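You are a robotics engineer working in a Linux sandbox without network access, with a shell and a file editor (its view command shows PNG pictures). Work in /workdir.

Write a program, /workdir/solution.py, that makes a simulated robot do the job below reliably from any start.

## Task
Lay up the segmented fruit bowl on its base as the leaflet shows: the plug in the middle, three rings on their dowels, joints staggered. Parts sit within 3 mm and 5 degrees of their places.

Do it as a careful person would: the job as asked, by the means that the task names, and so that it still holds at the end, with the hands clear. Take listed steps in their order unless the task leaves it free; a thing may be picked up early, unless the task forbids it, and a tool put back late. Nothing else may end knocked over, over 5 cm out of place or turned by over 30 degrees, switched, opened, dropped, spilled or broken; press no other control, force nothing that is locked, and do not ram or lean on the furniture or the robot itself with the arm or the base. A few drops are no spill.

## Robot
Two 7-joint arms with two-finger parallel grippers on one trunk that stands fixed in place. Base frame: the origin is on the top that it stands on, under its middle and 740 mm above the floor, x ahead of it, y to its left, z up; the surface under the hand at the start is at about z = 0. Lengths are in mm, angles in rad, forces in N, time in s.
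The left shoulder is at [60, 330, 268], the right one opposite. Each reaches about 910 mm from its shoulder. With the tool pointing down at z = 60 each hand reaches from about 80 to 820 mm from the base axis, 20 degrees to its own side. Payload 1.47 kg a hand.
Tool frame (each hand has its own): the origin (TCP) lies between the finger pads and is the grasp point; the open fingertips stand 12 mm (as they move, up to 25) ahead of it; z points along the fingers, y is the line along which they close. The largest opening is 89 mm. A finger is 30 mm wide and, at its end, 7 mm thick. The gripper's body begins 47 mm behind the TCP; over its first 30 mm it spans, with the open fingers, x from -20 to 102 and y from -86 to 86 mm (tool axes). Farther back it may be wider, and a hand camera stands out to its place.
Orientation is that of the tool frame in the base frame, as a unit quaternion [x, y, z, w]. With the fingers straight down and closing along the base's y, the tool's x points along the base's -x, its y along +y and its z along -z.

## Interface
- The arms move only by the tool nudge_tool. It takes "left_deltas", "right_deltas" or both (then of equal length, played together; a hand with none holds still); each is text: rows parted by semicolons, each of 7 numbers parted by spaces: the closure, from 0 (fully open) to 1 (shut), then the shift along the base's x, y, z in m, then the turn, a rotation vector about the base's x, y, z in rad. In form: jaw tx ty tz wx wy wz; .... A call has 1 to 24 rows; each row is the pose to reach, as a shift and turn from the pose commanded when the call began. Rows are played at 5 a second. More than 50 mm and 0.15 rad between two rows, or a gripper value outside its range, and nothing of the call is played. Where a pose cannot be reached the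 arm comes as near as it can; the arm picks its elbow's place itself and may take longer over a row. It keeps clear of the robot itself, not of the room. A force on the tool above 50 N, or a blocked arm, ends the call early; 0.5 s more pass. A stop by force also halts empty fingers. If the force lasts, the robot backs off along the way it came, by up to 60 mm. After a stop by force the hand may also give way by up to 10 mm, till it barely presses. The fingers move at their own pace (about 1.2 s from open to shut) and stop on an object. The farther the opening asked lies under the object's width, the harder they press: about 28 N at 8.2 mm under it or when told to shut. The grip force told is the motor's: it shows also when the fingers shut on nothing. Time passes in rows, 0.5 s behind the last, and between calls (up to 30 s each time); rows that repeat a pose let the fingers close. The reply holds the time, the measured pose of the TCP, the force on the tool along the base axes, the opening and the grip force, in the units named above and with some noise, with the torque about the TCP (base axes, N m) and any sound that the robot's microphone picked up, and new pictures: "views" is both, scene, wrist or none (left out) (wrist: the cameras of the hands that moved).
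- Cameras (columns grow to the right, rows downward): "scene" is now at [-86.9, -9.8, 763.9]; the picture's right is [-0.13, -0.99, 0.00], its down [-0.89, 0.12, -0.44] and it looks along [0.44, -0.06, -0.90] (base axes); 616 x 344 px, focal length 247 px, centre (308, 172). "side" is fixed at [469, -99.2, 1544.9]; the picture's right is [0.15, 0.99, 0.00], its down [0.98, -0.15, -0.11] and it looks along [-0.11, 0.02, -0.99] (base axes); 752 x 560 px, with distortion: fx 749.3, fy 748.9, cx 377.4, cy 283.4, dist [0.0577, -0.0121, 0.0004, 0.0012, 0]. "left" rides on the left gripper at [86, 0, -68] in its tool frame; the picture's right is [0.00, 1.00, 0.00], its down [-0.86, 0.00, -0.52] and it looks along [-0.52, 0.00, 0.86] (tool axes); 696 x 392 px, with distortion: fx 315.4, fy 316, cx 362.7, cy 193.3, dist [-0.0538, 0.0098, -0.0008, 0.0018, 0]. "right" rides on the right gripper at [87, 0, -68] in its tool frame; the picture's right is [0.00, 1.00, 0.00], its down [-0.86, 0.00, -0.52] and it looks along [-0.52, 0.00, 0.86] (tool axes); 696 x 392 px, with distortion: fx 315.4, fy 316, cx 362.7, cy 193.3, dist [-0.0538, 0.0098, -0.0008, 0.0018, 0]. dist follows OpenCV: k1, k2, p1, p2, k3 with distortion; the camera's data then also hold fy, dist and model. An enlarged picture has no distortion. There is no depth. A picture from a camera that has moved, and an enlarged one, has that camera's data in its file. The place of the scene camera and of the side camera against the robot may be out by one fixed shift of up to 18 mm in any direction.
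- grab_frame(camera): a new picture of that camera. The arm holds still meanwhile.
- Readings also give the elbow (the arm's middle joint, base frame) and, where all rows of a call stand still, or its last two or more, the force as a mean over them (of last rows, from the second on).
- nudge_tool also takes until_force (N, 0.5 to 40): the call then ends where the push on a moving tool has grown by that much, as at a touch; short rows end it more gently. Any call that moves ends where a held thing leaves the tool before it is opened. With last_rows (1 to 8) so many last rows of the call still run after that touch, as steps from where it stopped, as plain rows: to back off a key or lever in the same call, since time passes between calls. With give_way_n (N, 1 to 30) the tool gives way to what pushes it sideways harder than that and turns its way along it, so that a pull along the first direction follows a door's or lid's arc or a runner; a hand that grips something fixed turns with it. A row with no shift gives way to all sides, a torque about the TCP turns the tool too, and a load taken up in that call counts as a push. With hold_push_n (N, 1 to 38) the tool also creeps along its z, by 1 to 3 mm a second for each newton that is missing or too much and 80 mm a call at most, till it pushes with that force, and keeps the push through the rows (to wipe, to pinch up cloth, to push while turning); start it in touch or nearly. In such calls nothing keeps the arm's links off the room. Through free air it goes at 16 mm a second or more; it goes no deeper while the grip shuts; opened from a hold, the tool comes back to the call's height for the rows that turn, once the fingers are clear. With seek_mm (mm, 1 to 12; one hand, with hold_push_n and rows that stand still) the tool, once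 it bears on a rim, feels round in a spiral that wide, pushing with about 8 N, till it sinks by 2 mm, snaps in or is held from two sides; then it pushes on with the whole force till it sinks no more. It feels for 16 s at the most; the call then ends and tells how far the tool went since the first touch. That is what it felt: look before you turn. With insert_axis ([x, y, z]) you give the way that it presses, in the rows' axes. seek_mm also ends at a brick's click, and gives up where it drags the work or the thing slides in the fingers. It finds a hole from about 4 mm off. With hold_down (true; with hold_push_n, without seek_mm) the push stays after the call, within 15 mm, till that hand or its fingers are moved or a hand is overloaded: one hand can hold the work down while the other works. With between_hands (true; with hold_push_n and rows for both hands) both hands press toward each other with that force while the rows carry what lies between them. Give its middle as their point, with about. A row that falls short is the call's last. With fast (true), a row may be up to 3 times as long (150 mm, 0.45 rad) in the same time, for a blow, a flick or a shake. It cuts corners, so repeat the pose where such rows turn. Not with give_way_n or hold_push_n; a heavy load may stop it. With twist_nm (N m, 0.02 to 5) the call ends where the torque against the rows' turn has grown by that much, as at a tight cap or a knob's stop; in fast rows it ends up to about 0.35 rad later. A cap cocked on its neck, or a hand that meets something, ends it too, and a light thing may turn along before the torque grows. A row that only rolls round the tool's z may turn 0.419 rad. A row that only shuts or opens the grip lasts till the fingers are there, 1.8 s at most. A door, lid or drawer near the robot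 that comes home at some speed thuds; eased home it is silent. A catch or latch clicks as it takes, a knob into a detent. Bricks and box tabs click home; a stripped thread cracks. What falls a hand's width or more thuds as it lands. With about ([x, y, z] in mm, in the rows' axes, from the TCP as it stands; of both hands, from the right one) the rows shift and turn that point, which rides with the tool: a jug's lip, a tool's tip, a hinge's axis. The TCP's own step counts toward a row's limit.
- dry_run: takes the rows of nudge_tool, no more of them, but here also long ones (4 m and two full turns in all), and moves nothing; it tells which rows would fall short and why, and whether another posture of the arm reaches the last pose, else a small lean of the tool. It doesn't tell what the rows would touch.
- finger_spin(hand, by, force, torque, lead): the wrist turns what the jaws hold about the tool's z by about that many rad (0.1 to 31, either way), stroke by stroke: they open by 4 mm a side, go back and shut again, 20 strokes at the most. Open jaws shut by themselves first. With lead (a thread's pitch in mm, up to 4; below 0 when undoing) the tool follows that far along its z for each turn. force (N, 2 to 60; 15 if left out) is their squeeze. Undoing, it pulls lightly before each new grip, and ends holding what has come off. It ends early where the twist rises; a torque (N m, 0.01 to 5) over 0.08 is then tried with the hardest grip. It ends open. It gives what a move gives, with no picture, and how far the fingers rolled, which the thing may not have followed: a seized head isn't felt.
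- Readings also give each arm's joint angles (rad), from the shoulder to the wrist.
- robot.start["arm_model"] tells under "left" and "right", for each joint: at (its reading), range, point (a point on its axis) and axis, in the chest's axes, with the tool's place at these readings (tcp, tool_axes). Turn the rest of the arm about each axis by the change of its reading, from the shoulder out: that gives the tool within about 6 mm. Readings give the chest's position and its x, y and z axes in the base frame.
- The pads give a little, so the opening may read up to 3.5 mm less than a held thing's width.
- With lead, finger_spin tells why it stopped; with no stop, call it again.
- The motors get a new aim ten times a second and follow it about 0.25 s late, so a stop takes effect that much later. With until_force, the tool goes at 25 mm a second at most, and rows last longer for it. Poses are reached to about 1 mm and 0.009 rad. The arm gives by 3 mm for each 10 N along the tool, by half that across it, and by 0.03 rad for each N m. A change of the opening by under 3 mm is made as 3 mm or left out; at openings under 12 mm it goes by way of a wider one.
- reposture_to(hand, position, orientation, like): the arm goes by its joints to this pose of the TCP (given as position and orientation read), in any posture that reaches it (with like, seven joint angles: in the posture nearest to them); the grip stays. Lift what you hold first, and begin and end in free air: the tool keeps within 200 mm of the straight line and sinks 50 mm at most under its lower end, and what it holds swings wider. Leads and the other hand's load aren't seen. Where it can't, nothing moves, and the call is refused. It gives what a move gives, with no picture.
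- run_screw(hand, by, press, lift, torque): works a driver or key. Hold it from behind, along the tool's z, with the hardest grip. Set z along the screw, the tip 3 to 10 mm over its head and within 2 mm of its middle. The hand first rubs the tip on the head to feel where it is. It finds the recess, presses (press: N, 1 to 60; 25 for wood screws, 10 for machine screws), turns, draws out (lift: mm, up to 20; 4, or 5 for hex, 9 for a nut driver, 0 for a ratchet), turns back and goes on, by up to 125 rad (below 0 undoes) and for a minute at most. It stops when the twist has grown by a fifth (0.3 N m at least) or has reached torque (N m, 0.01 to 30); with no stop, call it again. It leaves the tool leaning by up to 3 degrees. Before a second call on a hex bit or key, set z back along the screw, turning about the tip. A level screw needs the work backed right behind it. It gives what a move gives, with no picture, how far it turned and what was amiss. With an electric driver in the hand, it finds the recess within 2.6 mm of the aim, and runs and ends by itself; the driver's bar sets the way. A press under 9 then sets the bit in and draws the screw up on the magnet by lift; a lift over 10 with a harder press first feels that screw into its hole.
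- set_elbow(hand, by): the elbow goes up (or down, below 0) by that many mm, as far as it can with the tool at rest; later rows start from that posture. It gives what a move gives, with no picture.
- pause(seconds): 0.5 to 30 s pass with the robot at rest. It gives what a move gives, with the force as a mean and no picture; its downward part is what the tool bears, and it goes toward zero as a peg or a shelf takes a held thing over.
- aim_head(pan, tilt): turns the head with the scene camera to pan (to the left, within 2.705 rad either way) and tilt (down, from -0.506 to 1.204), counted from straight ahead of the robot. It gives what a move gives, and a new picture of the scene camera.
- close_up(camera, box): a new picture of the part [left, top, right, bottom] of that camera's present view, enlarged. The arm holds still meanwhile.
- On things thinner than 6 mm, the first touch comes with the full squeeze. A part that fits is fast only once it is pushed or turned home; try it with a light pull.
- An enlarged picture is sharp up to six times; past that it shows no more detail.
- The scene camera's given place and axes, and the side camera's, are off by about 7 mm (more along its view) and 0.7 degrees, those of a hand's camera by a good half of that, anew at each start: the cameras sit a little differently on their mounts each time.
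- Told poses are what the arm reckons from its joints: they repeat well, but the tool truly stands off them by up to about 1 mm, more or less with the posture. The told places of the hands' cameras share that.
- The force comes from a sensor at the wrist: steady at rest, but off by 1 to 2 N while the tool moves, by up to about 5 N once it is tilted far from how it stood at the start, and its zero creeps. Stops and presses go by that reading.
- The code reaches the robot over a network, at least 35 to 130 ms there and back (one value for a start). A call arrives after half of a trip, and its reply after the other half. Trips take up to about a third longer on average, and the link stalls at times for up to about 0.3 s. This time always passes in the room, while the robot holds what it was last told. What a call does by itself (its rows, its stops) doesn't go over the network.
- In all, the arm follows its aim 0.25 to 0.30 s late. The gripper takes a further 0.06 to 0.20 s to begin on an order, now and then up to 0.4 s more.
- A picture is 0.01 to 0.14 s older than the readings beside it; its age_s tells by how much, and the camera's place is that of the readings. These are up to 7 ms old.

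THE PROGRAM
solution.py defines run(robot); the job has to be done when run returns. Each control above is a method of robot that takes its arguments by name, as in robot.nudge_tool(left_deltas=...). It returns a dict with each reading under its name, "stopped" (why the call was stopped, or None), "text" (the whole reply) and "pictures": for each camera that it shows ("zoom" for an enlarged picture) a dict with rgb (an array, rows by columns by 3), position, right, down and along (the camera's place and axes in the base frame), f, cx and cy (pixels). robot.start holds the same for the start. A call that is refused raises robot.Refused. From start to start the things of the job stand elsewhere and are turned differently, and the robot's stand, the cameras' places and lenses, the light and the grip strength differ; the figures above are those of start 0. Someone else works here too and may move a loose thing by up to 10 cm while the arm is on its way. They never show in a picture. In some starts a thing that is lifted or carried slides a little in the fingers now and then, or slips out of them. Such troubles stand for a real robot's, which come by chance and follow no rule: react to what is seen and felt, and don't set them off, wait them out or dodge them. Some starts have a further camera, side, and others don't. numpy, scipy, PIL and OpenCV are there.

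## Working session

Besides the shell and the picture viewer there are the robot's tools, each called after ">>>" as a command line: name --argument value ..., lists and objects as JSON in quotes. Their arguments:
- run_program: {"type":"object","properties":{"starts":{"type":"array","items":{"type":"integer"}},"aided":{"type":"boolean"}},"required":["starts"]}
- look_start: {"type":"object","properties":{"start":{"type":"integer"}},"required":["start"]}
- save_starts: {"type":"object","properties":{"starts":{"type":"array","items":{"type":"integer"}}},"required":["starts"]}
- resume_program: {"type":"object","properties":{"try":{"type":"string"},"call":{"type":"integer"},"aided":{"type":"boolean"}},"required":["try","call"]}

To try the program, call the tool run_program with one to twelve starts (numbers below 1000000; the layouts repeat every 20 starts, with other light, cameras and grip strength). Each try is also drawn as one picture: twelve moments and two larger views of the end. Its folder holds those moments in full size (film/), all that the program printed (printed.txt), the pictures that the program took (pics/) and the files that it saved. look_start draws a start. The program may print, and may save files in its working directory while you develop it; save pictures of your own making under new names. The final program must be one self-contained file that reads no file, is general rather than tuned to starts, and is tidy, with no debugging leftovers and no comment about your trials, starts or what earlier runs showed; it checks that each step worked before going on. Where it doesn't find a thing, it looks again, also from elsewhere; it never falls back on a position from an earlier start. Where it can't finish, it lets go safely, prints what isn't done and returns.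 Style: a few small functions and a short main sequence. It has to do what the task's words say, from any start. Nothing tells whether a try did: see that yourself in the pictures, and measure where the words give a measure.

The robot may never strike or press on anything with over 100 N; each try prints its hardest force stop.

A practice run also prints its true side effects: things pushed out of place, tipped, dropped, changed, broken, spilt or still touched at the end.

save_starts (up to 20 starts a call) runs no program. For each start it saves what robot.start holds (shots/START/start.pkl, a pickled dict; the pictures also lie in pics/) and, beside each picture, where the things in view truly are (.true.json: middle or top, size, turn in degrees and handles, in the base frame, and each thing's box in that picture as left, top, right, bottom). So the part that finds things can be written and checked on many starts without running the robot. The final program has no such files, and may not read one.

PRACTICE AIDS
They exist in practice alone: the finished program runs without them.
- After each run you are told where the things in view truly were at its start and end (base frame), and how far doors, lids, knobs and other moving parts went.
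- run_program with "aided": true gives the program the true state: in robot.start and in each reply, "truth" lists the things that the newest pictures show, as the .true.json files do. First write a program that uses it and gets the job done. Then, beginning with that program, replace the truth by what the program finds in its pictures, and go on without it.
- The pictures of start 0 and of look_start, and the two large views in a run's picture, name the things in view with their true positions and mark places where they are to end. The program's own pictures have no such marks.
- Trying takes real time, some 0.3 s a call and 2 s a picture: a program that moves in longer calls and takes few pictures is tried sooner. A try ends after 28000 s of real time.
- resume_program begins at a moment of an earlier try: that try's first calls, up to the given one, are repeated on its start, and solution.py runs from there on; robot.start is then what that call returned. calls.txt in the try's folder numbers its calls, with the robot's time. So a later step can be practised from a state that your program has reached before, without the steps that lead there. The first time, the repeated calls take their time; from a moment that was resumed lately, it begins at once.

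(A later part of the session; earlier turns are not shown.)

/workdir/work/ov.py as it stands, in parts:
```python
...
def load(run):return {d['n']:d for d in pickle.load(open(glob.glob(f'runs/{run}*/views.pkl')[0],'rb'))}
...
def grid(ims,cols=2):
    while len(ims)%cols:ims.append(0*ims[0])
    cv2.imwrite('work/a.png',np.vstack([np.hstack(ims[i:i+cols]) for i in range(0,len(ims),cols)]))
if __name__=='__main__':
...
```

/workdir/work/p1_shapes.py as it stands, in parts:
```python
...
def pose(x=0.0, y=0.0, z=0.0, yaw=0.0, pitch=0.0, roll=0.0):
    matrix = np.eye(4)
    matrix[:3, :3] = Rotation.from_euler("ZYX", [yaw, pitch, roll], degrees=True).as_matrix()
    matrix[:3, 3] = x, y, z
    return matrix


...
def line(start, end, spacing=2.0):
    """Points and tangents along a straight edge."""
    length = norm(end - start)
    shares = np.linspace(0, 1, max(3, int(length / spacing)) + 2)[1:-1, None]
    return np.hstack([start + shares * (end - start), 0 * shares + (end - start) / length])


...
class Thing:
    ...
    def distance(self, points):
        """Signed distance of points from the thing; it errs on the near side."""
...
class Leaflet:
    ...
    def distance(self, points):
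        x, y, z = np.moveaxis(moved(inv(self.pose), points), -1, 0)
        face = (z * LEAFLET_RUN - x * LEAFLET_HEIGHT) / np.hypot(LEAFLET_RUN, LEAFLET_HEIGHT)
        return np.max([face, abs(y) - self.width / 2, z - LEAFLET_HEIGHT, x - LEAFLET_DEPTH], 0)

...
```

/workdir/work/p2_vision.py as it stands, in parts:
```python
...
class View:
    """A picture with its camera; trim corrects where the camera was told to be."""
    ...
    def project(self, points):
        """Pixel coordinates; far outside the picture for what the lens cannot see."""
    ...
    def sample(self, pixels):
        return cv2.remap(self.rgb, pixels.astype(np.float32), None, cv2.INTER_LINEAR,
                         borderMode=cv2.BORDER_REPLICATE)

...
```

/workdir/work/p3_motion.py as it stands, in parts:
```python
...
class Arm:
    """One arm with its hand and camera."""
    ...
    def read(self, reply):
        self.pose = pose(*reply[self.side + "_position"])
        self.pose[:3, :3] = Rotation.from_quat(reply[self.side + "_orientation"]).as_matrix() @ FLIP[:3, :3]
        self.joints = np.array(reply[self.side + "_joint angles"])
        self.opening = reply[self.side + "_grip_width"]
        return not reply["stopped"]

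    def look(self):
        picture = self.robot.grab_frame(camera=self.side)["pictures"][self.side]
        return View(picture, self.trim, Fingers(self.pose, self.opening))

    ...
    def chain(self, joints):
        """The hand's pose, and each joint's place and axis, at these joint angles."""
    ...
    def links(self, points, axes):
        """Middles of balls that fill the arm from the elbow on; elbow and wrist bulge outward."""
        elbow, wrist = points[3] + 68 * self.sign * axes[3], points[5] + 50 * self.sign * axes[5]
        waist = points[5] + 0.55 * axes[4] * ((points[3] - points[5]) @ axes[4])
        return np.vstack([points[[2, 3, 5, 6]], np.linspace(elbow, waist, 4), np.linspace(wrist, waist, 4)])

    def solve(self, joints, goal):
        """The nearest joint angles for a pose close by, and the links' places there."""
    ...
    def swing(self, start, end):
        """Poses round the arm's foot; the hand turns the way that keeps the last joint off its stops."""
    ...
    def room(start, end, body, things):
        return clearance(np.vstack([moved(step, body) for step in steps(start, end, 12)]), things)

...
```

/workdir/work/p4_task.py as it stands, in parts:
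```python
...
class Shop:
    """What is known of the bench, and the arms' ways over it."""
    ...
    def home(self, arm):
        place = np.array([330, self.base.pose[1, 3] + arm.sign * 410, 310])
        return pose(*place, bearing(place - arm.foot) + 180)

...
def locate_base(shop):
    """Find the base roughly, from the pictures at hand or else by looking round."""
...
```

```bash
cd /workdir && cat > work/t_home.py <<'E'
exec(''.join(open(f'work/{f}.py').read() for f in('p1_shapes','p2_vision','p3_motion','p4_task','common')))
np.set_printoptions(precision=2,suppress=True,linewidth=200)
class R: pass
for s in range(20):
    r=R();r.start=pickle.load(open(f'shots/{s}/start.pkl','rb'));shop=Shop(r);locate_base(shop);a=shop.arms[1]
    def gap(j): return shop.room.distance(a.links(*a.chain(j)[1:]))
    j=a.joints;g0=gap(j);m=[]
    for p in a.swing(a.pose,shop.home(a)):
        try:j,_=a.solve(j,p)
        except Blocked: m.append(-1);break
        m.append(gap(j).min())
    print(s,(shop.base.pose[:2,3]-BASES[s]).round(),a.joints,'start gap %.0f (%d)'%(g0.min(),g0.argmin()),'min %.0f end %.0f (%d)'%(min(m),m[-1],gap(j).argmin()),'J3 %.2f'%j[2])
E
python3 work/t_home.py
```

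```text
0 [ 7. -8.] [-1.1  -0.4   0.6   2.05  0.22  1.42  2.57] start gap 199 (0) min 157 end 157 (3) J3 0.04
1 [ 6. -0.] [-0.94 -0.62  0.27  2.15  0.15  1.59  2.42] start gap 166 (0) min 157 end 157 (3) J3 -0.21
2 [ -3. -13.] [ 0.05  0.22  0.52  1.41 -0.11  1.55 -2.58] start gap 117 (4) min 98 end 126 (8) J3 0.35
3 [-11.   5.] [-0.99 -0.23  0.72  2.    0.15  1.31  2.81] start gap 217 (8) min 157 end 157 (3) J3 0.05
4 [-3. -2.] [ 0.81 -0.52 -0.24  2.14 -0.12  1.51 -2.52] start gap 45 (4) min 45 end 115 (8) J3 0.02
5 [-9. -1.] [ 0.71 -0.34 -0.09  2.06 -0.03  1.42 -2.52] start gap 41 (4) min 28 end 77 (4) J3 0.11
6 [-9.  9.] [ 0.81 -0.31 -0.16  2.12 -0.05  1.33 -2.48] start gap 32 (4) min 11 end 48 (4) J3 0.05
7 [-11.   2.] [ 0.77 -0.25 -0.1   2.03 -0.03  1.35 -2.46] start gap 57 (4) min 24 end 58 (4) J3 0.05
8 [-12.  -8.] [ 0.76 -0.24 -0.09  1.94 -0.02  1.45 -2.47] start gap 68 (4) min 35 end 71 (4) J3 0.04
9 [-3. 10.] [ 1.01 -0.65 -0.59  2.25 -0.34  1.46 -2.58] start gap 29 (4) min 30 end 116 (8) J3 -0.16
10 [-2. -5.] [ 0.49  0.09  0.16  1.56 -0.01  1.5  -2.49] start gap 124 (4) min 57 end 85 (4) J3 0.11
11 [-0.  7.] [ 0.64 -0.15  0.07  1.9   0.01  1.39 -2.44] start gap 79 (4) min 36 end 67 (4) J3 0.11
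12 [7. 7.] [-1.17 -0.38  0.67  2.2   0.24  1.25  2.52] start gap 201 (0) min 157 end 157 (3) J3 0.10
13 [-4. -6.] [ 0.78 -0.24 -0.11  2.08 -0.03  1.3  -2.46] start gap 65 (4) min 31 end 65 (4) J3 0.03
14 [-2. -1.] [ 0.43  0.11  0.24  1.51 -0.03  1.52 -2.48] start gap 123 (4) min 61 end 92 (4) J3 0.16
15 [14. -8.] [ 0.74 -0.22 -0.07  1.92 -0.02  1.44 -2.46] start gap 73 (4) min 37 end 72 (4) J3 0.05
16 [  8. -12.] [ 0.78 -0.26 -0.12  2.08 -0.03  1.32 -2.47] start gap 66 (4) min 37 end 75 (4) J3 0.03
17 [ 11. -25.] [-1.15 -0.63 -0.07  2.28 -0.04  1.49  1.94] start gap 142 (0) min 148 end 157 (3) J3 -0.23
18 [7. 7.] [ 0.55 -0.1  -0.03  2.01 -0.    1.23 -2.62] start gap 75 (4) min 37 end 70 (4) J3 0.12
19 [26.  3.] [ 0.6  -0.37 -0.02  2.1  -0.01  1.41 -2.56] start gap 38 (4) min 32 end 95 (4) J3 0.19
```

```bash
cd /workdir && cat > work/t_wall.py <<'E'
exec(''.join(open(f'work/{f}.py').read() for f in('p1_shapes','p2_vision','p3_motion','p4_task','common')))
np.set_printoptions(precision=0,suppress=True,linewidth=200)
class R: pass
for s in (4,5,6,7,9,19):
    r=R();r.start=pickle.load(open(f'shots/{s}/start.pkl','rb'));a=Arm(r,'right')
    L=a.links(*a.chain(a.joints)[1:]);print('start',s,L[4]-(BASES[s][0],BASES[s][1]-603,0))
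r=R();r.start,moves=pickle.load(open('runs/008_start18/moves.pkl','rb'));a=Arm(r,'right')
for side,j0,p0,poses,j1,p1,ok in moves:
    if side!='right' or len(poses)<5:continue
    j=j0;best=[]
    for g in poses:
        j,L=a.solve(j,g);best.append(L[4]-(350,-496,0))
    f=lambda j:a.links(*a.chain(j)[1:])[4]-(350,-496,0)
    print(ok,'from',f(j0),'to',f(j1),'nearest',min(best,key=lambda p:p[1]))
D=pickle.load(open('runs/006_start1/data.pkl','rb'))
pics=[D[0][1]['pictures']['left'],pickle.load(open('shots/0/start.pkl','rb'))['pictures']['side'],pickle.load(open('shots/6/start.pkl','rb'))['pictures']['side']]
ims=[]
for pic,b in zip(pics,(BASES[1],BASES[0],BASES[6])):
    v=View(pic);X,Z=np.arange(-900,400,2.),np.arange(900,0,-2.)
    P=np.stack(np.broadcast_arrays(b[0]+X[None],b[1]-603+34.,Z[:,None]),-1)
    im=v.sample(v.project(P))[...,::-1].astype(np.uint8).copy()
    for x in range(-800,400,200):cv2.line(im,((x+900)//2,0),((x+900)//2,450),(0,0,255),1);cv2.putText(im,str(x),((x+900)//2,440),0,.4,(0,255,255))
    for z in range(200,900,200):cv2.line(im,(0,(900-z)//2),(650,(900-z)//2),(0,0,255),1)
    ims.append(im)
cv2.imwrite('work/a.png',np.hstack(ims))
E
python3 work/t_wall.py
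```

```text
start 4 [-262.   79.  540.]
start 5 [-284.   75.  560.]
start 6 [-271.   77.  560.]
start 7 [-259.   95.  563.]
start 9 [-310.   75.  505.]
start 19 [-299.   77.  560.]
True from [-236.  118.  565.] to [-441.  113.  528.] nearest [-344.   80.  556.]
True from [-441.  113.  528.] to [-110.  225.  507.] nearest [-406.  112.  545.]
True from [-110.  225.  507.] to [-445.  117.  526.] nearest [-409.  115.  544.]
True from [-445.  117.  526.] to [-121.  190.  521.] nearest [-432.  121.  535.]
True from [-121.  190.  521.] to [-445.  124.  528.] nearest [-447.  129.  528.]
True from [-445.  124.  528.] to [-133.  211.  526.] nearest [-362.  111.  560.]
True from [-133.  211.  526.] to [-179.  192.  551.] nearest [-177.  193.  550.]
True from [-179.  192.  551.] to [-451.  191.  526.] nearest [-328.  132.  569.]
False from [-441.   81.  520.] to [-387.   69.  541.] nearest [-369.   67.  546.]
True from [-387.   69.  541.] to [-163.  166.  546.] nearest [-376.   76.  547.]
True from [-163.  166.  546.] to [-205.  114.  557.] nearest [-205.  114.  557.]
True from [-205.  114.  557.] to [-448.  128.  527.] nearest [-237.  113.  564.]
```

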